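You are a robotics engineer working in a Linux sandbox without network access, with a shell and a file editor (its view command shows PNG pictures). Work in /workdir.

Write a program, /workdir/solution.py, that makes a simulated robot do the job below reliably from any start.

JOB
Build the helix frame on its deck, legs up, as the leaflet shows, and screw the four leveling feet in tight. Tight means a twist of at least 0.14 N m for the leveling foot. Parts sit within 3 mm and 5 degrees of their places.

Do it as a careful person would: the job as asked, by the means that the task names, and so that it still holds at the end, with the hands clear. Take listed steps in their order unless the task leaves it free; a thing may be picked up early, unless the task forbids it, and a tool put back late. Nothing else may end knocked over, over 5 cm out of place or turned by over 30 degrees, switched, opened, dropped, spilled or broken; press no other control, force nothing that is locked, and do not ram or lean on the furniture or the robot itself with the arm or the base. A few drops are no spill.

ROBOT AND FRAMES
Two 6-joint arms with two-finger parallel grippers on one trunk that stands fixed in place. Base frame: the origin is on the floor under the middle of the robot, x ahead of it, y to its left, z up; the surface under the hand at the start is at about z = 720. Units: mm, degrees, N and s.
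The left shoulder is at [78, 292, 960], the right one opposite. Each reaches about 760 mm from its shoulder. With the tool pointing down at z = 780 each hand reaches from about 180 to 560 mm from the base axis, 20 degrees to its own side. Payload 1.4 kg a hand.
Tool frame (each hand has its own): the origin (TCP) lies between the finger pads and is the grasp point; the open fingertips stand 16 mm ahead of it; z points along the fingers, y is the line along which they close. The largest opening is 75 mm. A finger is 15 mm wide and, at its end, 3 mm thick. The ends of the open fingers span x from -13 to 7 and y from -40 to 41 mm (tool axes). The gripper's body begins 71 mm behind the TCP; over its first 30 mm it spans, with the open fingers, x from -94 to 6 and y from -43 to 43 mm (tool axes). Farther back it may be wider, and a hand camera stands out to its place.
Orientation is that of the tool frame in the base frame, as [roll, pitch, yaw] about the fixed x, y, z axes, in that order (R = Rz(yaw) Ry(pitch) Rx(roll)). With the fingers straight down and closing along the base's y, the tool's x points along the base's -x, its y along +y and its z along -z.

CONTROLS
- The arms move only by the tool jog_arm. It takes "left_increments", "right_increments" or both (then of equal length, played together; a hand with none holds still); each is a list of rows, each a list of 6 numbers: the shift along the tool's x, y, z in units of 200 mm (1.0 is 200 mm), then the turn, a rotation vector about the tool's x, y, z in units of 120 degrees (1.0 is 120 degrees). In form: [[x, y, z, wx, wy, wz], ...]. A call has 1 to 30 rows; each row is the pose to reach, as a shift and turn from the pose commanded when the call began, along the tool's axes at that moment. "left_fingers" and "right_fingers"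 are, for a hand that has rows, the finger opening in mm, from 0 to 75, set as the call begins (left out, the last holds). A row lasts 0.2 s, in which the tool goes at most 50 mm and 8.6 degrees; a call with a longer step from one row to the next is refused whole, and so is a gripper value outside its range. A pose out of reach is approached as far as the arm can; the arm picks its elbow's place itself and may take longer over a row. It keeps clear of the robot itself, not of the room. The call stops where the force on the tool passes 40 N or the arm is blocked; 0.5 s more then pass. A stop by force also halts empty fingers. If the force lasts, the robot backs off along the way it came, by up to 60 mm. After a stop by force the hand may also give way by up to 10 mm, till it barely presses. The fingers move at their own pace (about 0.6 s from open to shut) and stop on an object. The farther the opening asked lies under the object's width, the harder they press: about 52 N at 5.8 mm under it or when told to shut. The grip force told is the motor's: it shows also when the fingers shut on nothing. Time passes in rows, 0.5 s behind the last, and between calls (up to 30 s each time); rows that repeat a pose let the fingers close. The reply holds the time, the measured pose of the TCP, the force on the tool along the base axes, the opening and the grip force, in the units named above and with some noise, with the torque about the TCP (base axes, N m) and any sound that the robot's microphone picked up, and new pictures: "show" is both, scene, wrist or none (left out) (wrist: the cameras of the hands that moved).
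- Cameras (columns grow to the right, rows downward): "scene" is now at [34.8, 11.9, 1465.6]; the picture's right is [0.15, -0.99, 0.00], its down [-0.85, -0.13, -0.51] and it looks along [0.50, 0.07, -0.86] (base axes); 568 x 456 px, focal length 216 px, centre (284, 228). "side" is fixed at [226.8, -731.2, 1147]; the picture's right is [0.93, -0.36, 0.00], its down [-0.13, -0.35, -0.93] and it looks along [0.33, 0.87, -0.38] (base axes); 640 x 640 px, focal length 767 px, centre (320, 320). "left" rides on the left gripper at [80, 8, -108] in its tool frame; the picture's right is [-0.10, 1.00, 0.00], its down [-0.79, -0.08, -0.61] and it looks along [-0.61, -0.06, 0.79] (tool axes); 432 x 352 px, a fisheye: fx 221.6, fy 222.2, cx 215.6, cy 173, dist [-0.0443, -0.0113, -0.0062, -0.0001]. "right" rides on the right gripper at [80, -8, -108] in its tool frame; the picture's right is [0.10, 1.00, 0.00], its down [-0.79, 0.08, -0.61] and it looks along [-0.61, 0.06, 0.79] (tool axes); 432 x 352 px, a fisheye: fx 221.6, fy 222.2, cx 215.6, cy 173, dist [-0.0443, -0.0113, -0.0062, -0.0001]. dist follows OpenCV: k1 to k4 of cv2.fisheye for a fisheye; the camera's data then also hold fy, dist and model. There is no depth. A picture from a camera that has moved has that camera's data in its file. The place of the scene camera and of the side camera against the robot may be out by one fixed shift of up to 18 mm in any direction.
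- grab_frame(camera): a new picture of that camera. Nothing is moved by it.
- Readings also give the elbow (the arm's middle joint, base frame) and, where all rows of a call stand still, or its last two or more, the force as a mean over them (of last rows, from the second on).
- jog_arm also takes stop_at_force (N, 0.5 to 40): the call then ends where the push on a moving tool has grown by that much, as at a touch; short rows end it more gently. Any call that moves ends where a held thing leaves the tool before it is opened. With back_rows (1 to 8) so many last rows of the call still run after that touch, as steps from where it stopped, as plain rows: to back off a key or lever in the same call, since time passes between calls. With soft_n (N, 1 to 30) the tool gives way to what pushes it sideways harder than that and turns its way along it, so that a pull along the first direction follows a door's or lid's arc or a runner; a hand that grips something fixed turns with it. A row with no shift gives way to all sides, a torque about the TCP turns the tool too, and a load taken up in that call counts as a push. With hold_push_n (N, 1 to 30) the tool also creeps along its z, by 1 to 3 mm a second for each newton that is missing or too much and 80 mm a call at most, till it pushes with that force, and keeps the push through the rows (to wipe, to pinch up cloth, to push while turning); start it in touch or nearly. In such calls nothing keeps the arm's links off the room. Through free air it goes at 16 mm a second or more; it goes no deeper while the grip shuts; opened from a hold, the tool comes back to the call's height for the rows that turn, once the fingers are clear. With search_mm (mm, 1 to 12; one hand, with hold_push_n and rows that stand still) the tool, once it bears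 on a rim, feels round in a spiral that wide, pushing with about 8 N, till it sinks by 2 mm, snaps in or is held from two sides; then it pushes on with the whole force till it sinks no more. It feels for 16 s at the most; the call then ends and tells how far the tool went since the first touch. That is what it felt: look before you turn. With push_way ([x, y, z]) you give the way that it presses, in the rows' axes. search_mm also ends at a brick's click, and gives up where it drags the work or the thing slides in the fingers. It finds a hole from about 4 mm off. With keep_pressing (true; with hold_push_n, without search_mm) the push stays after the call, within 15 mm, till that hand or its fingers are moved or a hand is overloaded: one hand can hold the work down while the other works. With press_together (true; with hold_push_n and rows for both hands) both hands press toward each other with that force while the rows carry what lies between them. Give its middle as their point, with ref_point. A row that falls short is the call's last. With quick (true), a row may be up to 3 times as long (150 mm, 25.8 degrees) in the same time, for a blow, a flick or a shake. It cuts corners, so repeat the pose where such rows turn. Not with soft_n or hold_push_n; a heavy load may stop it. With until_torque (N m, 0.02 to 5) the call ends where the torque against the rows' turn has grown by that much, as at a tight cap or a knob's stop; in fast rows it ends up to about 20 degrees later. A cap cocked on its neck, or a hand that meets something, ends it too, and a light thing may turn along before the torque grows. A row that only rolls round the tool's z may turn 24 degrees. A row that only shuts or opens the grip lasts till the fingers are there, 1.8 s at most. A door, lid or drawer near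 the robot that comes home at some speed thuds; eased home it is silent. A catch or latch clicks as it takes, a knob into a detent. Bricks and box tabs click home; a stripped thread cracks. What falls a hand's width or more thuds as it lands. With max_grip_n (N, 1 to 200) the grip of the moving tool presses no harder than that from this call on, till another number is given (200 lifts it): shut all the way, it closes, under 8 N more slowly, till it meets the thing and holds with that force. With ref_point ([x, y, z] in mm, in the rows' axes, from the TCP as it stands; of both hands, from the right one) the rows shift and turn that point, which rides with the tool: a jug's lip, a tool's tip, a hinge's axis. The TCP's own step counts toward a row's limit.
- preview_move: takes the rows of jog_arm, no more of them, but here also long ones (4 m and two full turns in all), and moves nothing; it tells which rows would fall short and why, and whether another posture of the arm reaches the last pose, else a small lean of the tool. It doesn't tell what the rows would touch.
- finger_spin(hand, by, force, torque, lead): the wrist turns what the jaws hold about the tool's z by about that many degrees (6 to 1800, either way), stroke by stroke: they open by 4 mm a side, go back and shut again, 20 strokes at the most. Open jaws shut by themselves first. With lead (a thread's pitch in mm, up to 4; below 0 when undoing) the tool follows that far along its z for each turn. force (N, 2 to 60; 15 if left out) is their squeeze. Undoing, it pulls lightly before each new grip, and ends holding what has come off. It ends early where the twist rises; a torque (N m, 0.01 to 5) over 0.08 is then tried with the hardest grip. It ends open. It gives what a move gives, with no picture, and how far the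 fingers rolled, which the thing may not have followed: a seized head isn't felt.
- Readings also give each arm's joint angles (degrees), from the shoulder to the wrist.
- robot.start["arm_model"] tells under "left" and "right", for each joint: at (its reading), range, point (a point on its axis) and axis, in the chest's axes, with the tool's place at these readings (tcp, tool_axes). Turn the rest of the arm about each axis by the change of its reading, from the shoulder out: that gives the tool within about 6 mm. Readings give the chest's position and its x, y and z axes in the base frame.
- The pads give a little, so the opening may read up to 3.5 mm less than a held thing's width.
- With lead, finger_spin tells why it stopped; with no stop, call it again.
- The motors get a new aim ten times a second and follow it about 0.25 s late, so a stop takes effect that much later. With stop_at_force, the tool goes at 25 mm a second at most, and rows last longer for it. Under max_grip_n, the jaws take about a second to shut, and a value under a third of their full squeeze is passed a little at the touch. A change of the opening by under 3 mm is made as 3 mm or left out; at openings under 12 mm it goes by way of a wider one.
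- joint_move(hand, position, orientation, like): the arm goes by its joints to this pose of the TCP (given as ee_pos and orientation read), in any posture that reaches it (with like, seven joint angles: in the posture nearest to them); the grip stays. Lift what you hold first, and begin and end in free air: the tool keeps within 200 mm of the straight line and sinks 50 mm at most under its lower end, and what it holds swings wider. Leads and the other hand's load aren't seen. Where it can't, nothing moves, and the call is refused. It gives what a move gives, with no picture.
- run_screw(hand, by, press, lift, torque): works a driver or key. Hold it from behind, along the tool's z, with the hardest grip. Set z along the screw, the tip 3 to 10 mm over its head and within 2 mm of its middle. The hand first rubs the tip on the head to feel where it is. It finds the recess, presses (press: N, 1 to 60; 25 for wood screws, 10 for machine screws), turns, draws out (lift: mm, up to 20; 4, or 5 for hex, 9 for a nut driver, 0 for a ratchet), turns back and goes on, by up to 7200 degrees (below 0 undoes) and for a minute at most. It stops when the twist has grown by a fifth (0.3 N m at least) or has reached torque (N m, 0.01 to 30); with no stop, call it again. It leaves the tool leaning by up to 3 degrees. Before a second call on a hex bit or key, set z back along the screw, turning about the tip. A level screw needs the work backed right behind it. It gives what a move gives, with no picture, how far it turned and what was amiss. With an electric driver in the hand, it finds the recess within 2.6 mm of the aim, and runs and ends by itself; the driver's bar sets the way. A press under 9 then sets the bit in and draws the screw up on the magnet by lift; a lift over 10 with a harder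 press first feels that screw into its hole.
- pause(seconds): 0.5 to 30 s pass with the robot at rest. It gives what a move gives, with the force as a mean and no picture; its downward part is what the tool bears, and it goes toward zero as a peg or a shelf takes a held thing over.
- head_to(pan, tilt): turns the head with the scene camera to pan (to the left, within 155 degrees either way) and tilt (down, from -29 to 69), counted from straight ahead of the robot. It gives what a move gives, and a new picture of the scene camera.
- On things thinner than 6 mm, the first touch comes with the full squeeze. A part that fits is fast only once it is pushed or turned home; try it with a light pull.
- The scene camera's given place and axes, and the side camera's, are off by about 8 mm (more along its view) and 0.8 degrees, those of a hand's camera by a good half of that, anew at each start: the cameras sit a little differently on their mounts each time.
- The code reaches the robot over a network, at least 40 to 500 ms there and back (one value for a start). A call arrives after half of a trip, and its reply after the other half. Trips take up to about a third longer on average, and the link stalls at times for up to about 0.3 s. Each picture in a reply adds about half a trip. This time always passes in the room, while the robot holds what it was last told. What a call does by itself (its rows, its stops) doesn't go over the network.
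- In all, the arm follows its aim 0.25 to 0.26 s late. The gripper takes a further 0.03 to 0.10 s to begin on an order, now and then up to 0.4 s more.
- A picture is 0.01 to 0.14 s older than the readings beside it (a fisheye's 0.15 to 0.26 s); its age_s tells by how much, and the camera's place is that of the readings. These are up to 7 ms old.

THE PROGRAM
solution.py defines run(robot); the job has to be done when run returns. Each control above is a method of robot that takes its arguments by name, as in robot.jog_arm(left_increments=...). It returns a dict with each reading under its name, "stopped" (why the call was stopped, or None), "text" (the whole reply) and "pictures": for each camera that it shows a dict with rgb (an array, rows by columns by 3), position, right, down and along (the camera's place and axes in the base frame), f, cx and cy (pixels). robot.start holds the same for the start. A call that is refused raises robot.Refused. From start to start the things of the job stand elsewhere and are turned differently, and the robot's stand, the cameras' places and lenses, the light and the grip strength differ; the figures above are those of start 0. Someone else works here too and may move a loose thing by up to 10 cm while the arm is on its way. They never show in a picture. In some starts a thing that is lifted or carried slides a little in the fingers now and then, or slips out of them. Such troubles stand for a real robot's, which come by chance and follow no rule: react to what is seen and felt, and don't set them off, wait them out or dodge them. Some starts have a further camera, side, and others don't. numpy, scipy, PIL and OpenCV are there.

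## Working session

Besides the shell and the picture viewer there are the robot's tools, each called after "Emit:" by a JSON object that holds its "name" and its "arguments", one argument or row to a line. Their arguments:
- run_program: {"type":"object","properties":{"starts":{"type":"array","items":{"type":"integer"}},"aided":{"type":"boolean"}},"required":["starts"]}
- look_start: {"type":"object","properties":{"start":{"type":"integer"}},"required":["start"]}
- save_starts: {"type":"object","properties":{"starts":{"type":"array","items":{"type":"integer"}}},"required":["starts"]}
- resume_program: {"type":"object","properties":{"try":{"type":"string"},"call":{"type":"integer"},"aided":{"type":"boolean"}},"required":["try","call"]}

Start 0 reads:
clock: 0.0
left_ee_pos: [359.8, 158.1, 938.2]
left_orientation: [179.8, -0.5, -180.0]
left_contact_force: [-0.1, 0.8, -0.4]
left_torque: [0.0, 0.04, 0.0]
left_opening: 75.1
left_grasp_force: 0.0
left_joint angles: [22.4, 23.0, 0.0, 86.4, 71.1, 90.0, 22.4]
left_elbow: [173.9, 253.1, 1202.9]
right_ee_pos: [318.3, -100.5, 938.2]
right_orientation: [179.2, 0.2, -179.9]
right_contact_force: [-0.7, 0.9, -0.3]
right_torque: [0.01, 0.03, 0.0]
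right_opening: 75.1
right_grasp_force: 0.1
right_joint angles: [33.2, 19.7, 0.0, 90.8, 68.8, 89.4, 33.1]
right_elbow: [150.9, -240.0, 1209.0]
chest position: [-0.1, -0.0, 960.0]
chest axes: [[1.0, 0.0, 0.0], [0.0, 1.0, 0.0], [0.0, 0.0, 1.0]]
head pan, tilt: [8.4, 59.5]
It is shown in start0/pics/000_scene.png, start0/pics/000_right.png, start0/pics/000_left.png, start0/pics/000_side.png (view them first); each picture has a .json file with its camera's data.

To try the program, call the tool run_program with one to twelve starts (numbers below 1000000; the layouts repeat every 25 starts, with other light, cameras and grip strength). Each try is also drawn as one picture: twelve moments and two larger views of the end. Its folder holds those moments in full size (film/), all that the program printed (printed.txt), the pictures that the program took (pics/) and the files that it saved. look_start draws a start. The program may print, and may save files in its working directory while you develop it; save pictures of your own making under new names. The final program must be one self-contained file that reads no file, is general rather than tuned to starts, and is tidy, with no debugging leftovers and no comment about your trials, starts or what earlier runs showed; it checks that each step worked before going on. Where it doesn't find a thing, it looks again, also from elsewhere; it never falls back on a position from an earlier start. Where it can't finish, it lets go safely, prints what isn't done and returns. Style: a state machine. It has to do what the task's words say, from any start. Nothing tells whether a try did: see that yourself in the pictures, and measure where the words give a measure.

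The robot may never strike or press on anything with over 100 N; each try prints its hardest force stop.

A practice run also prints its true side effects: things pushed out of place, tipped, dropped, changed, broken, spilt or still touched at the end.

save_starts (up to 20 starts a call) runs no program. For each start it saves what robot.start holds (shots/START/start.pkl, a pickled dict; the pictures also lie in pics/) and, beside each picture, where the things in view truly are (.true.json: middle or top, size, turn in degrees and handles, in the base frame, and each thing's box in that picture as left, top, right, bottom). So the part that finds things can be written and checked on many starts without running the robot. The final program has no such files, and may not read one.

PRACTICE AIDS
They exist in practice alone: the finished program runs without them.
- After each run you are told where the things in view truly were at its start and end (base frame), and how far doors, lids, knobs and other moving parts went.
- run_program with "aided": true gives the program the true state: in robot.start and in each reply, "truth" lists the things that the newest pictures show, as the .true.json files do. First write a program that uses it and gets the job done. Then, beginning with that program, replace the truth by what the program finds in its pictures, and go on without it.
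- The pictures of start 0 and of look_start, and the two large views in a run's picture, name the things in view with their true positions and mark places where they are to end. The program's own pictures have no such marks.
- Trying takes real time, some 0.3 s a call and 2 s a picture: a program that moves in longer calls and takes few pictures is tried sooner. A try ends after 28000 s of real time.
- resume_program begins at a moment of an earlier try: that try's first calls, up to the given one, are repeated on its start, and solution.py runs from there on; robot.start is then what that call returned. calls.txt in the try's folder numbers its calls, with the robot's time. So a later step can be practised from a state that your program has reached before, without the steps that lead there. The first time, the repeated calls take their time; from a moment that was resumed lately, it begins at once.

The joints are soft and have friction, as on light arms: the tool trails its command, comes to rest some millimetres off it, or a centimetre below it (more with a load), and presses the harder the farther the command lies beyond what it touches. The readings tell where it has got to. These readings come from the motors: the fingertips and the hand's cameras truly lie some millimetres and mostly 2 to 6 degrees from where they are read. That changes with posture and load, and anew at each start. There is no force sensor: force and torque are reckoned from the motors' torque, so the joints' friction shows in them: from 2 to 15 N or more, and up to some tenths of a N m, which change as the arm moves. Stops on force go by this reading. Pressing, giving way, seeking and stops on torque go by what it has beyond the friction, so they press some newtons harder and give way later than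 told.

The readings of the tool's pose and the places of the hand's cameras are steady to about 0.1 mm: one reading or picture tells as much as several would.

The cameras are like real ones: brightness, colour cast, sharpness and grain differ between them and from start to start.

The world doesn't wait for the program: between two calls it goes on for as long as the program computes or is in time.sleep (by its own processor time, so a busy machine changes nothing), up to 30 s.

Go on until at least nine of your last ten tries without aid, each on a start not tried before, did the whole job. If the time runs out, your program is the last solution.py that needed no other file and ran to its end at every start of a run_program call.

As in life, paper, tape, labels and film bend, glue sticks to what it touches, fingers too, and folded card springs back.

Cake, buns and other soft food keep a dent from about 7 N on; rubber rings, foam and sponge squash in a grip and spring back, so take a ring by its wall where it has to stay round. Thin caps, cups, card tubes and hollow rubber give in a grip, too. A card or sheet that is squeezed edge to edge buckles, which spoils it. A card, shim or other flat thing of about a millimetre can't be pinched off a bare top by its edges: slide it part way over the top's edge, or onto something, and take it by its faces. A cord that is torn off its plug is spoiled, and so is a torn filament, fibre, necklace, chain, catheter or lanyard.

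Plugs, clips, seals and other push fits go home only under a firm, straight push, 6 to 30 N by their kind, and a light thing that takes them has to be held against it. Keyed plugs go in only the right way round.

```bash
cd /workdir; ls -laR . | head -50; for f in start0/pics/*.json; do echo $f; cat $f; echo; done; nproc; free -g; python3 -c "import cv2, scipy, numpy, sys; print(cv2.__version__, scipy.__version__, numpy.__version__, sys.version)"
```

```text
.:
total 16
drwxr-xr-x  4 agent agent 4096 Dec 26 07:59 .
drwxr-xr-x 22 root  root  4096 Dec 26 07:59 ..
drwxr-xr-x  2 agent agent 4096 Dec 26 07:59 pics
drwxr-xr-x  3 agent agent 4096 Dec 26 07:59 start0

./pics:
total 8
drwxr-xr-x 2 agent agent 4096 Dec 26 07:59 .
drwxr-xr-x 4 agent agent 4096 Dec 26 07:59 ..

./start0:
total 12
drwxr-xr-x 3 agent agent 4096 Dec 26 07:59 .
drwxr-xr-x 4 agent agent 4096 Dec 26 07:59 ..
drwxr-xr-x 2 agent agent 4096 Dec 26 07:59 pics

./start0/pics:
total 1340
drwxr-xr-x 2 agent agent   4096 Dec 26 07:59 .
drwxr-xr-x 3 agent agent   4096 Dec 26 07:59 ..
-rw-r--r-- 1 agent agent    276 Jan  1  1970 000_left.json
-rw-r--r-- 1 agent agent 245791 Jan  1  1970 000_left.png
-rw-r--r-- 1 agent agent    275 Jan  1  1970 000_right.json
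-rw-r--r-- 1 agent agent 230051 Jan  1  1970 000_right.png
-rw-r--r-- 1 agent agent    192 Jan  1  1970 000_scene.json
-rw-r--r-- 1 agent agent 330301 Jan  1  1970 000_scene.png
-rw-r--r-- 1 agent agent    197 Jan  1  1970 000_side.json
-rw-r--r-- 1 agent agent 530638 Jan  1  1970 000_side.png
start0/pics/000_left.json
{"position": [280.9, 166.1, 1046.7], "right": [0.0975, 0.9952, 0.0012], "down": [0.7927, -0.0784, 0.6046], "along": [0.6018, -0.0579, -0.7966], "f": 221.6, "cx": 215.6, "cy": 173.0, "fy": 222.2, "dist": [-0.0443, -0.0113, -0.0062, -0.0001], "model": "fisheye", "age_s": 0.208}
start0/pics/000_right.json
{"position": [238.3, -109.7, 1045.4], "right": [-0.0988, 0.995, 0.0131], "down": [0.7844, 0.0698, 0.6163], "along": [0.6123, 0.0713, -0.7875], "f": 221.6, "cx": 215.6, "cy": 173.0, "fy": 222.2, "dist": [-0.0443, -0.0113, -0.0062, -0.0001], "model": "fisheye", "age_s": 0.231}
start0/pics/000_scene.json
{"position": [34.8, 11.9, 1465.6], "right": [0.1463, -0.9892, 0.0], "down": [-0.8527, -0.1261, -0.507], "along": [0.5015, 0.0742, -0.862], "f": 216.4, "cx": 284.0, "cy": 228.0, "age_s": 0.114}
start0/pics/000_side.json
{"position": [226.8, -731.2, 1147.0], "right": [0.9346, -0.3558, 0.0], "down": [-0.1341, -0.3521, -0.9263], "along": [0.3296, 0.8657, -0.3768], "f": 766.6, "cx": 320.0, "cy": 320.0, "age_s": 0.111}
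2
               total        used        free      shared  buff/cache   available
Mem:               3           0           3           0           0           3
Swap:              0           0           0
4.12.0 1.16.1 2.3.5 3.13.15 (main, Aug  5 2026, 12:25:43) [GCC 15.3.0]
```

View /workdir/start0/pics/000_scene.png

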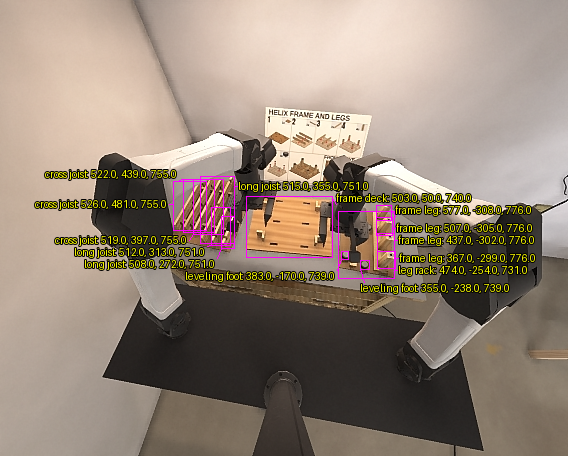

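View /workdir/start0/pics/000_right.png

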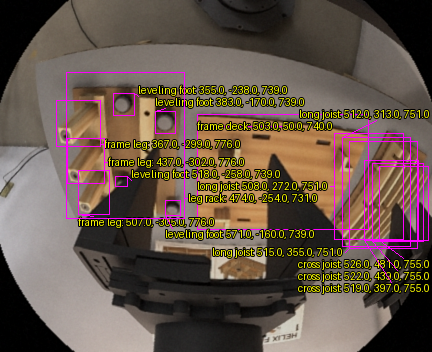

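View /workdir/start0/pics/000_left.png

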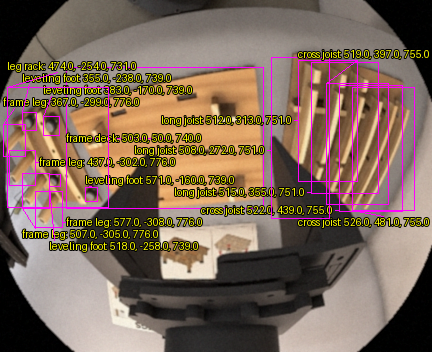

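View /workdir/start0/pics/000_side.png

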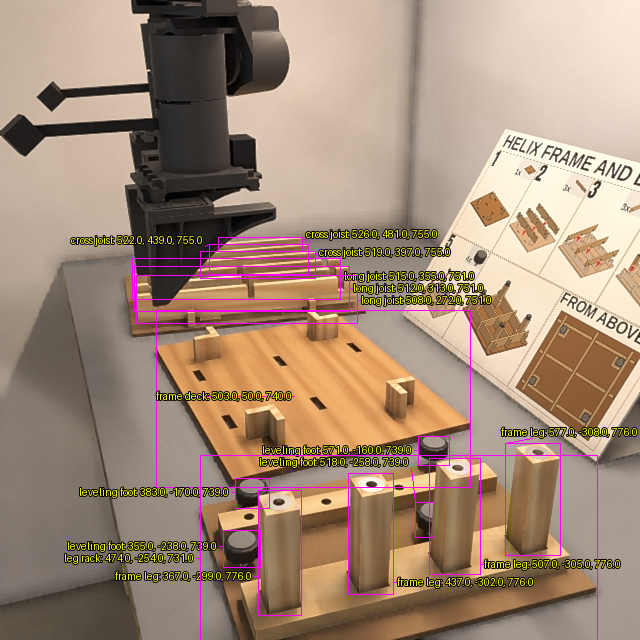

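Emit:
{"name": "save_starts", "arguments": {
  "starts": [0,1,2,3,4,5,6,7,8,9,10,11]
}}

```text
shots/0: start.pkl, pics/000_scene.true.json, pics/000_right.true.json, pics/000_left.true.json, pics/000_side.true.json
shots/1: start.pkl, pics/000_scene.true.json, pics/000_right.true.json, pics/000_left.true.json, pics/000_side.true.json
shots/2: start.pkl, pics/000_scene.true.json, pics/000_right.true.json, pics/000_left.true.json, pics/000_side.true.json
shots/3: start.pkl, pics/000_scene.true.json, pics/000_right.true.json, pics/000_left.true.json, pics/000_side.true.json
shots/4: start.pkl, pics/000_scene.true.json, pics/000_right.true.json, pics/000_left.true.json, pics/000_side.true.json
shots/5: start.pkl, pics/000_scene.true.json, pics/000_right.true.json, pics/000_left.true.json, pics/000_side.true.json
shots/6: start.pkl, pics/000_scene.true.json, pics/000_right.true.json, pics/000_left.true.json, pics/000_side.true.json
shots/7: start.pkl, pics/000_scene.true.json, pics/000_right.true.json, pics/000_left.true.json, pics/000_side.true.json
shots/8: start.pkl, pics/000_scene.true.json, pics/000_right.true.json, pics/000_left.true.json, pics/000_side.true.json
shots/9: start.pkl, pics/000_scene.true.json, pics/000_right.true.json, pics/000_left.true.json, pics/000_side.true.json
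shots/10: start.pkl, pics/000_scene.true.json, pics/000_right.true.json, pics/000_left.true.json, pics/000_side.true.json
shots/11: start.pkl, pics/000_scene.true.json, pics/000_right.true.json, pics/000_left.true.json, pics/000_side.true.json
```

```bash
cd /workdir; ls -R shots/0; cat shots/0/pics/000_side.true.json; echo; python3 -c "
import pickle,pprint
d=pickle.load(open('shots/0/start.pkl','rb'))
for k,v in d.items():
    if k=='pictures':
        for c,p in v.items():
            print(c,{a:(b.shape if a=='rgb' else b) for a,b in p.items()})
    else:
        print(k, end=': '); pprint.pprint(v,width=200)
"
```

```text
shots/0:
pics
start.pkl

shots/0/pics:
000_left.json
000_left.png
000_left.true.json
000_right.json
000_right.png
000_right.true.json
000_scene.json
000_scene.png
000_scene.true.json
000_side.json
000_side.png
000_side.true.json
{"time_s": 0.0, "things": [{"name": "frame deck", "centre": [503.0, 50.0, 740.0], "size": [330.0, 270.0, 41.0], "yaw": -87.0, "tilt": 0, "foot_top_z": [720.0, 761.0], "box": [156, 310, 470, 487]}, {"name": "long joist", "centre": [515.0, 355.0, 751.0], "size": [320.0, 9.0, 47.0], "yaw": -5.0, "tilt": 0, "foot_top_z": [728.0, 775.0], "box": [132, 258, 340, 299]}, {"name": "cross joist", "centre": [526.0, 481.0, 755.0], "size": [260.0, 9.0, 40.0], "yaw": -5.0, "tilt": 0, "foot_top_z": [735.0, 775.0], "box": [218, 237, 302, 251]}, {"name": "long joist", "centre": [512.0, 313.0, 751.0], "size": [320.0, 9.0, 47.0], "yaw": -5.0, "tilt": 0, "foot_top_z": [728.0, 775.0], "box": [134, 266, 349, 311]}, {"name": "cross joist", "centre": [522.0, 439.0, 755.0], "size": [260.0, 9.0, 40.0], "yaw": -5.0, "tilt": 0, "foot_top_z": [735.0, 775.0], "box": [209, 244, 308, 274]}, {"name": "long joist", "centre": [508.0, 272.0, 751.0], "size":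 [320.0, 9.0, 47.0], "yaw": -5.0, "tilt": 0, "foot_top_z": [728.0, 775.0], "box": [136, 275, 357, 323]}, {"name": "cross joist", "centre": [519.0, 397.0, 755.0], "size": [260.0, 9.0, 40.0], "yaw": -5.0, "tilt": 0, "foot_top_z": [735.0, 775.0], "box": [200, 251, 315, 278]}, {"name": "frame leg", "centre": [367.0, -299.0, 776.0], "size": [24.0, 24.0, 100.0], "yaw": -92.0, "tilt": 0, "foot_top_z": [726.0, 826.0], "box": [258, 490, 301, 615]}, {"name": "frame leg", "centre": [437.0, -302.0, 776.0], "size": [24.0, 24.0, 100.0], "yaw": -92.0, "tilt": 0, "foot_top_z": [726.0, 826.0], "box": [348, 473, 393, 594]}, {"name": "frame leg", "centre": [507.0, -305.0, 776.0], "size": [24.0, 24.0, 100.0], "yaw": -92.0, "tilt": 0, "foot_top_z": [726.0, 826.0], "box": [429, 458, 480, 574]}, {"name": "frame leg", "centre": [577.0, -308.0, 776.0], "size": [24.0, 24.0, 100.0], "yaw": -92.0, "tilt": 0, "foot_top_z": [726.0, 826.0], "box": [505, 443, 560, 555]}, {"name": "leveling foot", "centre": [383.0, -170.0, 739.0], "size": [30.0, 30.0, 26.0], "yaw": 91.0, "tilt": 0, "foot_top_z": [726.0, 751.0], "box": [235, 478, 269, 508]}, {"name": "leveling foot", "centre": [355.0, -238.0, 739.0], "size": [30.0, 30.0, 26.0], "yaw": 121.0, "tilt": 0, "foot_top_z": [726.0, 751.0], "box": [223, 530, 260, 567]}, {"name": "leveling foot", "centre": [571.0, -160.0, 739.0], "size": [30.0, 30.0, 26.0], "yaw": -150.0, "tilt": 0, "foot_top_z": [726.0, 751.0], "box": [418, 436, 449, 465]}, {"name": "leveling foot", "centre": [518.0, -258.0, 739.0], "size": [30.0, 30.0, 26.0], "yaw": -131.0, "tilt": 0, "foot_top_z": [726.0, 751.0], "box": [415, 502, 433, 537]}, {"name": "leg rack", "centre": [474.0, -254.0, 731.0], "size": [200.0, 280.0, 22.0], "yaw": -92.0, "tilt": 0, "foot_top_z": [720.0, 742.0], "box": [200, 455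, 597, 640]}]}
stopped: None
text: ('clock: 0.0\n'
 'left_ee_pos: [359.8, 158.1, 938.2]\n'
 'left_orientation: [179.8, -0.5, -180.0]\n'
 'left_contact_force: [-0.1, 0.8, -0.4]\n'
 'left_torque: [0.0, 0.04, 0.0]\n'
 'left_opening: 75.1\n'
 'left_grasp_force: 0.0\n'
 'left_joint angles: [22.4, 23.0, 0.0, 86.4, 71.1, 90.0, 22.4]\n'
 'left_elbow: [173.9, 253.1, 1202.9]\n'
 'right_ee_pos: [318.3, -100.5, 938.2]\n'
 'right_orientation: [179.2, 0.2, -179.9]\n'
 'right_contact_force: [-0.7, 0.9, -0.3]\n'
 'right_torque: [0.01, 0.03, 0.0]\n'
 'right_opening: 75.1\n'
 'right_grasp_force: 0.1\n'
 'right_joint angles: [33.2, 19.7, 0.0, 90.8, 68.8, 89.4, 33.1]\n'
 'right_elbow: [150.9, -240.0, 1209.0]\n'
 'chest position: [-0.1, -0.0, 960.0]\n'
 'chest axes: [[1.0, 0.0, 0.0], [0.0, 1.0, 0.0], [0.0, 0.0, 1.0]]\n'
 'head pan, tilt: [8.4, 59.5]')
clock: 0.0
left_ee_pos: [359.8, 158.1, 938.2]
left_orientation: [179.8, -0.5, -180.0]
left_contact_force: [-0.1, 0.8, -0.4]
left_torque: [0.0, 0.04, 0.0]
left_opening: 75.1
left_grasp_force: 0.0
left_joint angles: [22.4, 23.0, 0.0, 86.4, 71.1, 90.0, 22.4]
left_elbow: [173.9, 253.1, 1202.9]
right_ee_pos: [318.3, -100.5, 938.2]
right_orientation: [179.2, 0.2, -179.9]
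right_contact_force: [-0.7, 0.9, -0.3]
right_torque: [0.01, 0.03, 0.0]
right_opening: 75.1
right_grasp_force: 0.1
right_joint angles: [33.2, 19.7, 0.0, 90.8, 68.8, 89.4, 33.1]
right_elbow: [150.9, -240.0, 1209.0]
chest position: [-0.1, -0.0, 960.0]
chest axes: [[1.0, 0.0, 0.0], [0.0, 1.0, 0.0], [0.0, 0.0, 1.0]]
head pan, tilt: [8.4, 59.5]
scene {'position': array([  34.8,   11.9, 1465.6]), 'right': array([ 0.1463, -0.9892,  0.    ]), 'down': array([-0.8527, -0.1261, -0.507 ]), 'along': array([ 0.5015,  0.0742, -0.862 ]), 'f': 216.4, 'cx': 284.0, 'cy': 228.0, 'age_s': 0.114, 'rgb': (456, 568, 3)}
right {'position': array([ 238.3, -109.7, 1045.4]), 'right': array([-0.0988,  0.995 ,  0.0131]), 'down': array([0.7844, 0.0698, 0.6163]), 'along': array([ 0.6123,  0.0713, -0.7875]), 'f': 221.6, 'cx': 215.6, 'cy': 173.0, 'fy': 222.2, 'dist': array([-0.0443, -0.0113, -0.0062, -0.0001]), 'model': 'fisheye', 'age_s': 0.231, 'rgb': (352, 432, 3)}
left {'position': array([ 280.9,  166.1, 1046.7]), 'right': array([0.0975, 0.9952, 0.0012]), 'down': array([ 0.7927, -0.0784,  0.6046]), 'along': array([ 0.6018, -0.0579, -0.7966]), 'f': 221.6, 'cx': 215.6, 'cy': 173.0, 'fy': 222.2, 'dist': array([-0.0443, -0.0113, -0.0062, -0.0001]), 'model': 'fisheye', 'age_s': 0.208, 'rgb': (352, 432, 3)}
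side {'position': array([ 226.8, -731.2, 1147. ]), 'right': array([ 0.9346, -0.3558,  0.    ]), 'down': array([-0.1341, -0.3521, -0.9263]), 'along': array([ 0.3296,  0.8657, -0.3768]), 'f': 766.6, 'cx': 320.0, 'cy': 320.0, 'age_s': 0.111, 'rgb': (640, 640, 3)}
arm_model: {'left': {'at': [22.39, 23.03, 0.0, 86.39, 71.12, 89.96, 22.4],
          'axis': [[0.0, 0.0, -1.0], [0.381, 0.9246, 0.0], [0.0, 0.0, 0.0], [0.381, 0.9246, 0.0], [0.381, 0.9246, 0.0], [0.9246, -0.3809, -0.0094], [0.0089, -0.0029, 1.0]],
          'point': [[60.0, 300.0, -40.9], [78.5, 292.4, 0.0], [78.5, 292.4, 0.0], [174.0, 253.0, 243.0], [406.1, 157.4, 218.1], [441.9, 142.6, 143.7], [405.1, 157.8, 108.8]],
          'range': [[-148.0, 173.0], [-88.0, 118.0], [0.0, 0.0], [2.0, 175.0], [-88.0, 88.0], [2.0, 178.0], [-118.0, 118.0]],
          'slides': [False, False, False, False, False, False, False],
          'tcp': [359.9, 158.2, -21.8],
          'tool_axes': [[-1.0, -0.0001, 0.0089], [0.0, 1.0, 0.0029], [-0.0089, 0.0029, -1.0]]},
 'right': {'at': [33.18, 19.73, 0.0, 90.83, 68.78, 89.43, 33.1],
           'axis': [[0.0, 0.0, 1.0], [-0.5473, 0.8369, 0.0], [0.0, 0.0, 0.0], [-0.5473, 0.8369, 0.0], [-0.5473, 0.8369, 0.0], [-0.8369, -0.5473, -0.0117], [0.0043, 0.0147, -0.9999]],
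           'point': [[60.0, -300.0, -40.9], [76.7, -289.0, 0.0], [76.7, -289.0, 0.0], [151.3, -240.3, 248.5], [360.9, -103.2, 218.7], [394.7, -81.1, 145.1], [361.8, -102.2, 109.4]],
           'range': [[-148.0, 173.0], [-88.0, 118.0], [0.0, 0.0], [2.0, 175.0], [-88.0, 88.0], [2.0, 178.0], [-118.0, 118.0]],
           'slides': [False, False, False, False, False, False, False],
           'tcp': [318.4, -100.3, -21.8],
           'tool_axes': [[-1.0, -0.0015, -0.0043], [-0.0016, 0.9999, 0.0147], [0.0043, 0.0147, -0.9999]]}}
```

```bash
cd /workdir; python3 -c "
import json,glob,pickle
for s in range(12):
    seen={}
    for f in sorted(glob.glob(f'shots/{s}/pics/*.true.json')):
        for t in json.load(open(f))['things']:
            seen[(t['name'],tuple(t['centre']))]=t
    d=pickle.load(open(f'shots/{s}/start.pkl','rb'))
    print('START',s,d['left_ee_pos'],d['right_ee_pos'],d['head pan, tilt'],d['chest position'], d['pictures']['scene']['position'],d['pictures']['scene']['f'],d['pictures']['scene']['rgb'].shape,d['pictures']['left']['f'],d['pictures'].get('side',{}).get('position'))
    for k in sorted(seen): t=seen[k]; print('   ',t['name'],t['centre'],t['size'],t['yaw'],t['tilt'],t['foot_top_z'])
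"
python3 -c "
import cv2
im=cv2.imread('/workdir/shots/0/pics/000_side.png')
cv2.imwrite('/tmp/a.png',cv2.resize(im,None,fx=2,fy=2,interpolation=cv2.INTER_CUBIC))
"
```

```text
START 0 [359.8, 158.1, 938.2] [318.3, -100.5, 938.2] [8.4, 59.5] [-0.1, -0.0, 960.0] [  34.8   11.9 1465.6] 216.4 (456, 568, 3) 221.6 [ 226.8 -731.2 1147. ]
    cross joist [519.0, 397.0, 755.0] [260.0, 9.0, 40.0] -5.0 0 [735.0, 775.0]
    cross joist [522.0, 439.0, 755.0] [260.0, 9.0, 40.0] -5.0 0 [735.0, 775.0]
    cross joist [526.0, 481.0, 755.0] [260.0, 9.0, 40.0] -5.0 0 [735.0, 775.0]
    frame deck [503.0, 50.0, 740.0] [330.0, 270.0, 41.0] -87.0 0 [720.0, 761.0]
    frame leg [367.0, -299.0, 776.0] [24.0, 24.0, 100.0] -92.0 0 [726.0, 826.0]
    frame leg [437.0, -302.0, 776.0] [24.0, 24.0, 100.0] -92.0 0 [726.0, 826.0]
    frame leg [507.0, -305.0, 776.0] [24.0, 24.0, 100.0] -92.0 0 [726.0, 826.0]
    frame leg [577.0, -308.0, 776.0] [24.0, 24.0, 100.0] -92.0 0 [726.0, 826.0]
    leg rack [474.0, -254.0, 731.0] [200.0, 280.0, 22.0] -92.0 0 [720.0, 742.0]
    leveling foot [355.0, -238.0, 739.0] [30.0, 30.0, 26.0] 121.0 0 [726.0, 751.0]
    leveling foot [383.0, -170.0, 739.0] [30.0, 30.0, 26.0] 91.0 0 [726.0, 751.0]
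    leveling foot [518.0, -258.0, 739.0] [30.0, 30.0, 26.0] -131.0 0 [726.0, 751.0]
    leveling foot [571.0, -160.0, 739.0] [30.0, 30.0, 26.0] -150.0 0 [726.0, 751.0]
    long joist [508.0, 272.0, 751.0] [320.0, 9.0, 47.0] -5.0 0 [728.0, 775.0]
    long joist [512.0, 313.0, 751.0] [320.0, 9.0, 47.0] -5.0 0 [728.0, 775.0]
    long joist [515.0, 355.0, 751.0] [320.0, 9.0, 47.0] -5.0 0 [728.0, 775.0]
START 1 [288.5, 427.9, 981.9] [286.9, -571.2, 940.6] [-8.4, 53.6] [0.0, 0.1, 959.9] [  43.5  -13.2 1474.5] 286.0 (456, 568, 3) 221.6 [ -419.8 -1477.3  1295.9]
    cross joist [558.0, 261.0, 755.0] [260.0, 9.0, 40.0] -7.0 0 [735.0, 775.0]
    cross joist [563.0, 302.0, 755.0] [260.0, 9.0, 40.0] -7.0 0 [735.0, 775.0]
    cross joist [569.0, 344.0, 755.0] [260.0, 9.0, 40.0] -7.0 0 [735.0, 775.0]
    frame deck [538.0, -117.0, 740.0] [330.0, 270.0, 41.0] -5.0 0 [720.0, 761.0]
    frame leg [456.0, -454.0, 776.0] [24.0, 24.0, 100.0] -89.0 0 [726.0, 826.0]
    frame leg [526.0, -453.0, 776.0] [24.0, 24.0, 100.0] -89.0 0 [726.0, 826.0]
    frame leg [596.0, -451.0, 776.0] [24.0, 24.0, 100.0] -89.0 0 [726.0, 826.0]
    frame leg [666.0, -450.0, 776.0] [24.0, 24.0, 100.0] -89.0 0 [726.0, 826.0]
    leg rack [560.0, -402.0, 731.0] [200.0, 280.0, 22.0] -89.0 0 [720.0, 742.0]
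    leveling foot [512.0, -272.0, 733.0] [30.0, 30.0, 26.0] 136.0 180 [720.0, 746.0]
    leveling foot [565.0, -387.0, 739.0] [30.0, 30.0, 26.0] 64.0 0 [726.0, 751.0]
    leveling foot [585.0, -306.0, 739.0] [30.0, 30.0, 26.0] -176.0 0 [726.0, 751.0]
    leveling foot [657.0, -409.0, 739.0] [30.0, 30.0, 26.0] 84.0 180 [726.0, 751.0]
    long joist [542.0, 136.0, 751.0] [320.0, 9.0, 47.0] -7.0 0 [728.0, 775.0]
    long joist [547.0, 177.0, 751.0] [320.0, 9.0, 47.0] -7.0 0 [728.0, 775.0]
    long joist [553.0, 219.0, 751.0] [320.0, 9.0, 47.0] -7.0 0 [728.0, 775.0]
START 2 [328.8, 56.9, 939.9] [309.5, -246.5, 994.5] [-8.9, 63.7] [-0.0, -0.1, 959.8] [  28.   -11.6 1459.9] 223.5 (456, 568, 3) 221.6 [  70.6 -814.  1201.2]
    cross joist [372.0, 362.0, 755.0] [260.0, 9.0, 40.0] 3.0 0 [735.0, 775.0]
    cross joist [375.0, 320.0, 755.0] [260.0, 9.0, 40.0] 3.0 0 [735.0, 775.0]
    cross joist [377.0, 278.0, 755.0] [260.0, 9.0, 40.0] 3.0 0 [735.0, 775.0]
    frame deck [375.0, -62.0, 740.0] [330.0, 270.0, 41.0] -178.0 0 [720.0, 761.0]
    frame leg [247.0, -393.0, 776.0] [24.0, 24.0, 100.0] -103.0 0 [726.0, 826.0]
    frame leg [315.0, -408.0, 776.0] [24.0, 24.0, 100.0] -103.0 0 [726.0, 826.0]
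    frame leg [384.0, -424.0, 776.0] [24.0, 24.0, 100.0] -103.0 0 [726.0, 826.0]
    frame leg [452.0, -439.0, 776.0] [24.0, 24.0, 100.0] -103.0 0 [726.0, 826.0]
    leg rack [361.0, -367.0, 731.0] [200.0, 280.0, 22.0] -103.0 0 [720.0, 742.0]
    leveling foot [274.0, -257.0, 739.0] [30.0, 30.0, 26.0] 176.0 0 [726.0, 751.0]
    leveling foot [332.0, -358.0, 739.0] [30.0, 30.0, 26.0] 28.0 0 [726.0, 751.0]
    leveling foot [419.0, -271.0, 733.0] [30.0, 30.0, 26.0] -7.0 0 [720.0, 746.0]
    leveling foot [465.0, -376.0, 741.0] [30.0, 30.0, 26.0] -23.0 94 [720.0, 762.0]
    long joist [379.0, 237.0, 751.0] [320.0, 9.0, 47.0] 3.0 0 [728.0, 775.0]
    long joist [382.0, 195.0, 751.0] [320.0, 9.0, 47.0] 3.0 0 [728.0, 775.0]
    long joist [384.0, 153.0, 751.0] [320.0, 9.0, 47.0] 3.0 0 [728.0, 775.0]
START 3 [290.6, 415.6, 994.8] [271.1, -577.7, 938.9] [-7.8, 62.0] [-0.0, -0.0, 960.0] [  31.   -10.5 1462.1] 222.3 (456, 568, 3) 221.6 [ -333.6 -1091.8  1108.2]
    cross joist [562.0, 229.0, 755.0] [260.0, 9.0, 40.0] 0.0 0 [735.0, 775.0]
    cross joist [562.0, 271.0, 755.0] [260.0, 9.0, 40.0] 0.0 0 [735.0, 775.0]
    cross joist [562.0, 313.0, 755.0] [260.0, 9.0, 40.0] 0.0 0 [735.0, 775.0]
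    frame deck [549.0, -114.0, 740.0] [330.0, 270.0, 41.0] -92.0 0 [720.0, 761.0]
    frame leg [412.0, -460.0, 776.0] [24.0, 24.0, 100.0] -91.0 0 [726.0, 826.0]
    frame leg [482.0, -461.0, 776.0] [24.0, 24.0, 100.0] -91.0 0 [726.0, 826.0]
    frame leg [552.0, -462.0, 776.0] [24.0, 24.0, 100.0] -91.0 0 [726.0, 826.0]
    frame leg [622.0, -463.0, 776.0] [24.0, 24.0, 100.0] -91.0 0 [726.0, 826.0]
    leg rack [518.0, -411.0, 731.0] [200.0, 280.0, 22.0] -91.0 0 [720.0, 742.0]
    leveling foot [428.0, -403.0, 739.0] [30.0, 30.0, 26.0] -19.0 0 [726.0, 751.0]
    leveling foot [519.0, -412.0, 739.0] [30.0, 30.0, 26.0] 90.0 0 [726.0, 751.0]
    leveling foot [602.0, -402.0, 739.0] [30.0, 30.0, 26.0] -102.0 0 [726.0, 751.0]
    leveling foot [616.0, -323.0, 739.0] [30.0, 30.0, 26.0] -128.0 0 [726.0, 751.0]
    long joist [562.0, 103.0, 751.0] [320.0, 9.0, 47.0] 0.0 0 [728.0, 775.0]
    long joist [562.0, 145.0, 751.0] [320.0, 9.0, 47.0] 0.0 0 [728.0, 775.0]
    long joist [562.0, 187.0, 751.0] [320.0, 9.0, 47.0] 0.0 0 [728.0, 775.0]
START 4 [322.7, 84.9, 960.3] [300.9, -559.9, 933.5] [1.7, 65.6] [-0.0, -0.1, 960.0] [  25.7    2.1 1457.4] 229.1 (456, 568, 3) 221.6 [ -35.4 -900.4 1092.1]
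    cross joist [394.0, 398.0, 755.0] [260.0, 9.0, 40.0] 5.0 0 [735.0, 775.0]
    cross joist [397.0, 357.0, 755.0] [260.0, 9.0, 40.0] 5.0 0 [735.0, 775.0]
    cross joist [401.0, 315.0, 755.0] [260.0, 9.0, 40.0] 5.0 0 [735.0, 775.0]
    frame deck [392.0, -58.0, 740.0] [330.0, 270.0, 41.0] -100.0 0 [720.0, 761.0]
    frame leg [269.0, -427.0, 776.0] [24.0, 24.0, 100.0] -95.0 0 [726.0, 826.0]
    frame leg [339.0, -433.0, 776.0] [24.0, 24.0, 100.0] -95.0 0 [726.0, 826.0]
    frame leg [409.0, -438.0, 776.0] [24.0, 24.0, 100.0] -95.0 0 [726.0, 826.0]
    frame leg [479.0, -444.0, 776.0] [24.0, 24.0, 100.0] -95.0 0 [726.0, 826.0]
    leg rack [378.0, -386.0, 731.0] [200.0, 280.0, 22.0] -95.0 0 [720.0, 742.0]
    leveling foot [272.0, -363.0, 741.0] [30.0, 30.0, 26.0] -37.0 94 [723.0, 759.0]
    leveling foot [324.0, -391.0, 739.0] [30.0, 30.0, 26.0] -123.0 180 [726.0, 751.0]
    leveling foot [353.0, -278.0, 733.0] [30.0, 30.0, 26.0] -168.0 0 [720.0, 746.0]
    leveling foot [462.0, -274.0, 733.0] [30.0, 30.0, 26.0] 1.0 180 [720.0, 745.0]
    long joist [405.0, 273.0, 751.0] [320.0, 9.0, 47.0] 5.0 0 [728.0, 775.0]
    long joist [409.0, 231.0, 751.0] [320.0, 9.0, 47.0] 5.0 0 [728.0, 775.0]
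    long joist [413.0, 189.0, 751.0] [320.0, 9.0, 47.0] 5.0 0 [728.0, 775.0]
START 5 [237.9, 492.8, 936.8] [355.1, -489.5, 933.8] [5.3, 54.5] [-0.0, -0.1, 960.1] [  42.8    8.2 1473.1] 223.6 (456, 568, 3) 221.6 [ 552.  -934.  1073.3]
    cross joist [533.0, 414.0, 755.0] [260.0, 9.0, 40.0] -2.0 0 [735.0, 775.0]
    cross joist [535.0, 456.0, 755.0] [260.0, 9.0, 40.0] -2.0 0 [735.0, 775.0]
    cross joist [536.0, 498.0, 755.0] [260.0, 9.0, 40.0] -2.0 0 [735.0, 775.0]
    frame deck [546.0, 80.0, 740.0] [330.0, 270.0, 41.0] -90.0 0 [720.0, 761.0]
    frame leg [391.0, -337.0, 776.0] [24.0, 24.0, 100.0] -83.0 0 [726.0, 826.0]
    frame leg [461.0, -328.0, 776.0] [24.0, 24.0, 100.0] -83.0 0 [726.0, 826.0]
    frame leg [530.0, -319.0, 776.0] [24.0, 24.0, 100.0] -83.0 0 [726.0, 826.0]
    frame leg [599.0, -310.0, 776.0] [24.0, 24.0, 100.0] -83.0 0 [726.0, 826.0]
    leg rack [489.0, -274.0, 731.0] [200.0, 280.0, 22.0] -83.0 0 [720.0, 742.0]
    leveling foot [453.0, -204.0, 737.0] [30.0, 30.0, 26.0] -140.0 48 [713.0, 761.0]
    leveling foot [462.0, -271.0, 739.0] [30.0, 30.0, 26.0] -84.0 0 [726.0, 751.0]
    leveling foot [562.0, -156.0, 733.0] [30.0, 30.0, 26.0] -147.0 0 [720.0, 746.0]
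    leveling foot [589.0, -270.0, 739.0] [30.0, 30.0, 26.0] -163.0 180 [726.0, 751.0]
    long joist [529.0, 288.0, 751.0] [320.0, 9.0, 47.0] -2.0 0 [728.0, 775.0]
    long joist [531.0, 330.0, 751.0] [320.0, 9.0, 47.0] -2.0 0 [728.0, 775.0]
    long joist [532.0, 372.0, 751.0] [320.0, 9.0, 47.0] -2.0 0 [728.0, 775.0]
START 6 [311.6, 127.6, 997.1] [301.7, -143.0, 968.7] [7.8, 54.1] [0.1, 0.0, 959.9] [  42.8   12.2 1473.7] 216.9 (456, 568, 3) 221.6 [ 520.1 -778.  1186. ]
    cross joist [431.0, 419.0, 755.0] [260.0, 9.0, 40.0] 1.0 0 [735.0, 775.0]
    cross joist [432.0, 377.0, 755.0] [260.0, 9.0, 40.0] 1.0 0 [735.0, 775.0]
    cross joist [433.0, 335.0, 755.0] [260.0, 9.0, 40.0] 1.0 0 [735.0, 775.0]
    frame deck [447.0, 3.0, 740.0] [330.0, 270.0, 41.0] -91.0 0 [720.0, 761.0]
    frame leg [311.0, -347.0, 776.0] [24.0, 24.0, 100.0] -91.0 0 [726.0, 826.0]
    frame leg [381.0, -348.0, 776.0] [24.0, 24.0, 100.0] -91.0 0 [726.0, 826.0]
    frame leg [451.0, -350.0, 776.0] [24.0, 24.0, 100.0] -91.0 0 [726.0, 826.0]
    frame leg [521.0, -352.0, 776.0] [24.0, 24.0, 100.0] -91.0 0 [726.0, 826.0]
    leg rack [418.0, -299.0, 731.0] [200.0, 280.0, 22.0] -91.0 0 [720.0, 742.0]
    leveling foot [324.0, -202.0, 739.0] [30.0, 30.0, 26.0] 55.0 0 [726.0, 751.0]
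    leveling foot [331.0, -297.0, 739.0] [30.0, 30.0, 26.0] -134.0 0 [726.0, 751.0]
    leveling foot [485.0, -208.0, 739.0] [30.0, 30.0, 26.0] 142.0 0 [726.0, 751.0]
    leveling foot [538.0, -193.0, 733.0] [30.0, 30.0, 26.0] -175.0 0 [720.0, 746.0]
    long joist [433.0, 293.0, 751.0] [320.0, 9.0, 47.0] 1.0 0 [728.0, 775.0]
    long joist [434.0, 251.0, 751.0] [320.0, 9.0, 47.0] 1.0 0 [728.0, 775.0]
    long joist [435.0, 209.0, 751.0] [320.0, 9.0, 47.0] 1.0 0 [728.0, 775.0]
START 7 [275.9, 450.2, 987.2] [294.7, -158.0, 1014.0] [-4.8, 54.6] [0.0, -0.0, 960.1] [  42.7   -7.5 1472.9] 267.1 (456, 568, 3) 221.6 [  178.7 -1133.3  1339.5]
    cross joist [525.0, 311.0, 755.0] [260.0, 9.0, 40.0] -1.0 0 [735.0, 775.0]
    cross joist [525.0, 353.0, 755.0] [260.0, 9.0, 40.0] -1.0 0 [735.0, 775.0]
    cross joist [526.0, 395.0, 755.0] [260.0, 9.0, 40.0] -1.0 0 [735.0, 775.0]
    frame deck [519.0, -44.0, 740.0] [330.0, 270.0, 41.0] -88.0 0 [720.0, 761.0]
    frame leg [365.0, -405.0, 776.0] [24.0, 24.0, 100.0] -90.0 0 [726.0, 826.0]
    frame leg [435.0, -405.0, 776.0] [24.0, 24.0, 100.0] -90.0 0 [726.0, 826.0]
    frame leg [505.0, -405.0, 776.0] [24.0, 24.0, 100.0] -90.0 0 [726.0, 826.0]
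    frame leg [575.0, -405.0, 776.0] [24.0, 24.0, 100.0] -90.0 0 [726.0, 826.0]
    leg rack [470.0, -355.0, 731.0] [200.0, 280.0, 22.0] -90.0 0 [720.0, 742.0]
    leveling foot [367.0, -282.0, 737.0] [30.0, 30.0, 26.0] 177.0 47 [713.0, 761.0]
    leveling foot [433.0, -360.0, 739.0] [30.0, 30.0, 26.0] 123.0 0 [726.0, 751.0]
    leveling foot [495.0, -332.0, 739.0] [30.0, 30.0, 26.0] -84.0 0 [726.0, 751.0]
    leveling foot [555.0, -273.0, 739.0] [30.0, 30.0, 26.0] -56.0 0 [726.0, 751.0]
    long joist [522.0, 185.0, 751.0] [320.0, 9.0, 47.0] -1.0 0 [728.0, 775.0]
    long joist [523.0, 227.0, 751.0] [320.0, 9.0, 47.0] -1.0 0 [728.0, 775.0]
    long joist [524.0, 269.0, 751.0] [320.0, 9.0, 47.0] -1.0 0 [728.0, 775.0]
START 8 [275.3, 15.2, 938.5] [281.1, -276.5, 986.6] [-8.0, 64.5] [0.1, -0.0, 960.1] [  26.8  -10.2 1458.7] 232.1 (456, 568, 3) 221.6 [  67.9 -857.4 1160.2]
    cross joist [381.0, 231.0, 755.0] [260.0, 9.0, 40.0] 0.0 0 [735.0, 775.0]
    cross joist [382.0, 273.0, 755.0] [260.0, 9.0, 40.0] 0.0 0 [735.0, 775.0]
    cross joist [382.0, 315.0, 755.0] [260.0, 9.0, 40.0] 0.0 0 [735.0, 775.0]
    frame deck [401.0, -109.0, 740.0] [330.0, 270.0, 41.0] -90.0 0 [720.0, 761.0]
    frame leg [278.0, -443.0, 776.0] [24.0, 24.0, 100.0] -99.0 0 [726.0, 826.0]
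    frame leg [347.0, -454.0, 776.0] [24.0, 24.0, 100.0] -99.0 0 [726.0, 826.0]
    frame leg [417.0, -464.0, 776.0] [24.0, 24.0, 100.0] -99.0 0 [726.0, 826.0]
    frame leg [486.0, -475.0, 776.0] [24.0, 24.0, 100.0] -99.0 0 [726.0, 826.0]
    joist rack [381.0, 210.0, 734.0] [250.0, 340.0, 28.0] -90.0 0 [720.0, 748.0]
    leveling foot [293.0, -344.0, 743.0] [30.0, 30.0, 26.0] -99.0 0 [730.0, 755.0]
    leveling foot [351.0, -408.0, 739.0] [30.0, 30.0, 26.0] -126.0 180 [726.0, 751.0]
    leveling foot [448.0, -426.0, 739.0] [30.0, 30.0, 26.0] -90.0 180 [726.0, 751.0]
    leveling foot [484.0, -315.0, 733.0] [30.0, 30.0, 26.0] -105.0 0 [720.0, 746.0]
    long joist [381.0, 105.0, 751.0] [320.0, 9.0, 47.0] 0.0 0 [728.0, 775.0]
    long joist [381.0, 147.0, 751.0] [320.0, 9.0, 47.0] 0.0 0 [728.0, 775.0]
    long joist [381.0, 189.0, 751.0] [320.0, 9.0, 47.0] 0.0 0 [728.0, 775.0]
START 9 [266.8, 63.8, 994.1] [339.7, -245.6, 1011.4] [-9.6, 62.7] [0.0, 0.0, 960.1] [  29.5  -12.8 1461.2] 221.0 (456, 568, 3) 221.6 [ -376.7 -1466.1  1242.3]
    cross joist [421.0, 243.0, 755.0] [260.0, 9.0, 40.0] -6.0 0 [735.0, 775.0]
    cross joist [425.0, 285.0, 755.0] [260.0, 9.0, 40.0] -6.0 0 [735.0, 775.0]
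    cross joist [430.0, 327.0, 755.0] [260.0, 9.0, 40.0] -6.0 0 [735.0, 775.0]
    frame deck [469.0, -111.0, 740.0] [330.0, 270.0, 41.0] -175.0 0 [720.0, 761.0]
    frame leg [310.0, -456.0, 776.0] [24.0, 24.0, 100.0] -97.0 0 [726.0, 826.0]
    frame leg [380.0, -465.0, 776.0] [24.0, 24.0, 100.0] -97.0 0 [726.0, 826.0]
    frame leg [449.0, -473.0, 776.0] [24.0, 24.0, 100.0] -97.0 0 [726.0, 826.0]
    frame leg [519.0, -482.0, 776.0] [24.0, 24.0, 100.0] -97.0 0 [726.0, 826.0]
    joist rack [419.0, 222.0, 734.0] [250.0, 340.0, 28.0] -96.0 0 [720.0, 748.0]
    leveling foot [343.0, -276.0, 733.0] [30.0, 30.0, 26.0] -3.0 180 [720.0, 746.0]
    leveling foot [360.0, -405.0, 739.0] [30.0, 30.0, 26.0] 159.0 0 [726.0, 751.0]
    leveling foot [434.0, -424.0, 739.0] [30.0, 30.0, 26.0] 5.0 0 [726.0, 751.0]
    leveling foot [530.0, -429.0, 739.0] [30.0, 30.0, 26.0] 139.0 0 [726.0, 751.0]
    long joist [408.0, 118.0, 751.0] [320.0, 9.0, 47.0] -6.0 0 [728.0, 775.0]
    long joist [412.0, 160.0, 751.0] [320.0, 9.0, 47.0] -6.0 0 [728.0, 775.0]
    long joist [417.0, 202.0, 751.0] [320.0, 9.0, 47.0] -6.0 0 [728.0, 775.0]
START 10 [324.1, 76.0, 940.3] [275.8, -188.5, 1019.2] [-8.2, 62.5] [0.0, 0.0, 960.0] [  30.1  -10.9 1461.5] 239.3 (456, 568, 3) 221.6 [ -47.5 -765.1 1249.2]
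    cross joist [412.0, 237.0, 755.0] [260.0, 9.0, 40.0] -2.0 0 [735.0, 775.0]
    cross joist [413.0, 279.0, 755.0] [260.0, 9.0, 40.0] -2.0 0 [735.0, 775.0]
    cross joist [415.0, 321.0, 755.0] [260.0, 9.0, 40.0] -2.0 0 [735.0, 775.0]
    frame deck [408.0, -117.0, 740.0] [330.0, 270.0, 41.0] 8.0 0 [720.0, 761.0]
    frame leg [262.0, -451.0, 776.0] [24.0, 24.0, 100.0] -94.0 0 [726.0, 826.0]
    frame leg [332.0, -455.0, 776.0] [24.0, 24.0, 100.0] -94.0 0 [726.0, 826.0]
    frame leg [402.0, -460.0, 776.0] [24.0, 24.0, 100.0] -94.0 0 [726.0, 826.0]
    frame leg [472.0, -465.0, 776.0] [24.0, 24.0, 100.0] -94.0 0 [726.0, 826.0]
    joist rack [411.0, 216.0, 734.0] [250.0, 340.0, 28.0] -92.0 0 [720.0, 748.0]
    leveling foot [276.0, -321.0, 739.0] [30.0, 30.0, 26.0] 100.0 0 [726.0, 751.0]
    leveling foot [358.0, -293.0, 735.0] [30.0, 30.0, 26.0] 23.0 164 [717.0, 753.0]
    leveling foot [427.0, -396.0, 739.0] [30.0, 30.0, 26.0] -51.0 0 [726.0, 751.0]
    leveling foot [483.0, -389.0, 737.0] [30.0, 30.0, 26.0] 48.0 48 [716.0, 758.0]
    long joist [407.0, 111.0, 751.0] [320.0, 9.0, 47.0] -2.0 0 [728.0, 775.0]
    long joist [408.0, 153.0, 751.0] [320.0, 9.0, 47.0] -2.0 0 [728.0, 775.0]
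    long joist [410.0, 195.0, 751.0] [320.0, 9.0, 47.0] -2.0 0 [728.0, 775.0]
START 11 [289.9, 418.8, 936.0] [309.4, -245.3, 993.9] [-13.7, 64.1] [-0.1, 0.0, 959.9] [  26.1  -17.5 1459.3] 278.5 (456, 568, 3) 221.6 [ -14.2 -762.6 1229.9]
    cross joist [471.0, 240.0, 755.0] [260.0, 9.0, 40.0] -1.0 0 [735.0, 775.0]
    cross joist [472.0, 282.0, 755.0] [260.0, 9.0, 40.0] -1.0 0 [735.0, 775.0]
    cross joist [473.0, 324.0, 755.0] [260.0, 9.0, 40.0] -1.0 0 [735.0, 775.0]
    frame deck [472.0, -101.0, 740.0] [330.0, 270.0, 41.0] -89.0 0 [720.0, 761.0]
    frame leg [298.0, -476.0, 776.0] [24.0, 24.0, 100.0] -80.0 0 [726.0, 826.0]
    frame leg [367.0, -465.0, 776.0] [24.0, 24.0, 100.0] -80.0 0 [726.0, 826.0]
    frame leg [436.0, -453.0, 776.0] [24.0, 24.0, 100.0] -80.0 0 [726.0, 826.0]
    frame leg [505.0, -441.0, 776.0] [24.0, 24.0, 100.0] -80.0 0 [726.0, 826.0]
    leg rack [393.0, -409.0, 731.0] [200.0, 280.0, 22.0] -80.0 0 [720.0, 742.0]
    leveling foot [330.0, -314.0, 733.0] [30.0, 30.0, 26.0] 178.0 0 [720.0, 746.0]
    leveling foot [341.0, -397.0, 739.0] [30.0, 30.0, 26.0] -88.0 0 [726.0, 751.0]
    leveling foot [402.0, -328.0, 739.0] [30.0, 30.0, 26.0] 158.0 0 [726.0, 751.0]
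    leveling foot [476.0, -399.0, 739.0] [30.0, 30.0, 26.0] 79.0 0 [726.0, 751.0]
    long joist [469.0, 114.0, 751.0] [320.0, 9.0, 47.0] -1.0 0 [728.0, 775.0]
    long joist [470.0, 156.0, 751.0] [320.0, 9.0, 47.0] -1.0 0 [728.0, 775.0]
    long joist [470.0, 198.0, 751.0] [320.0, 9.0, 47.0] -1.0 0 [728.0, 775.0]
```

View /tmp/a.png

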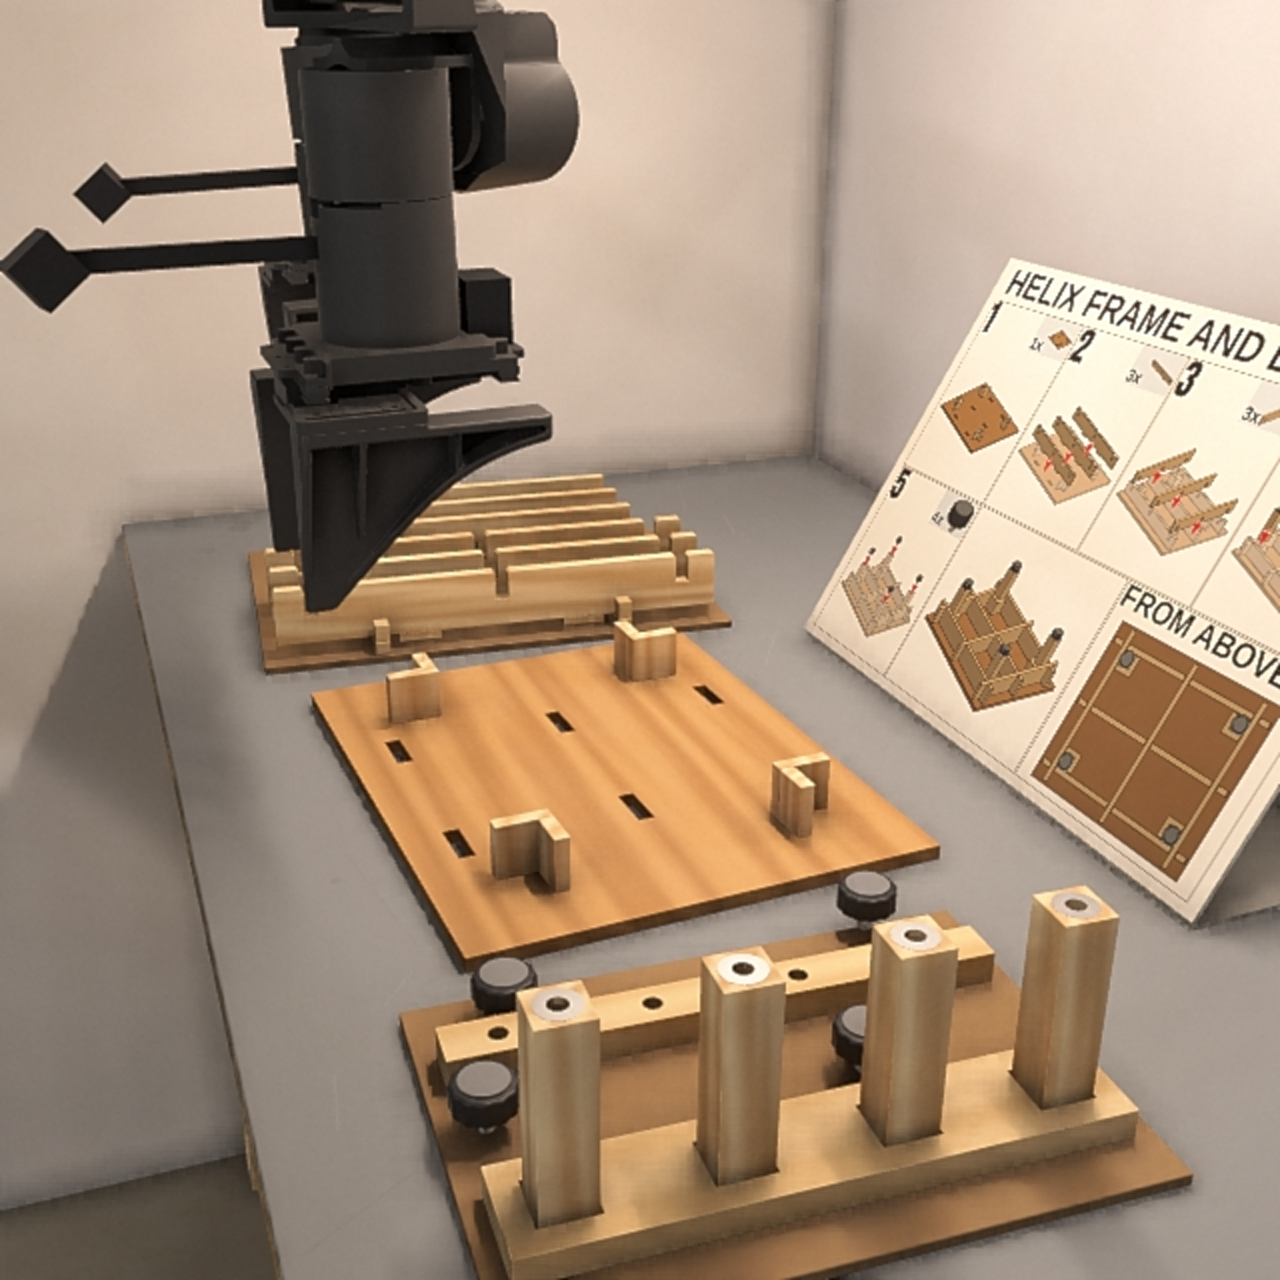

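```bash
cd /workdir; python3 -c "
import cv2, numpy as np
ims=[cv2.imread(f'shots/{s}/pics/000_side.png') for s in (2,4,5,10)]
cv2.imwrite('/tmp/a.png',np.vstack([np.hstack(ims[:2]),np.hstack(ims[2:])]))
ims=[cv2.imread(f'shots/{s}/pics/000_scene.png') for s in (1,3,5,7,9,11)]
cv2.imwrite('/tmp/b.png',np.vstack([np.hstack(ims[:3]),np.hstack(ims[3:])]))
"
```

```text
(no output)
```

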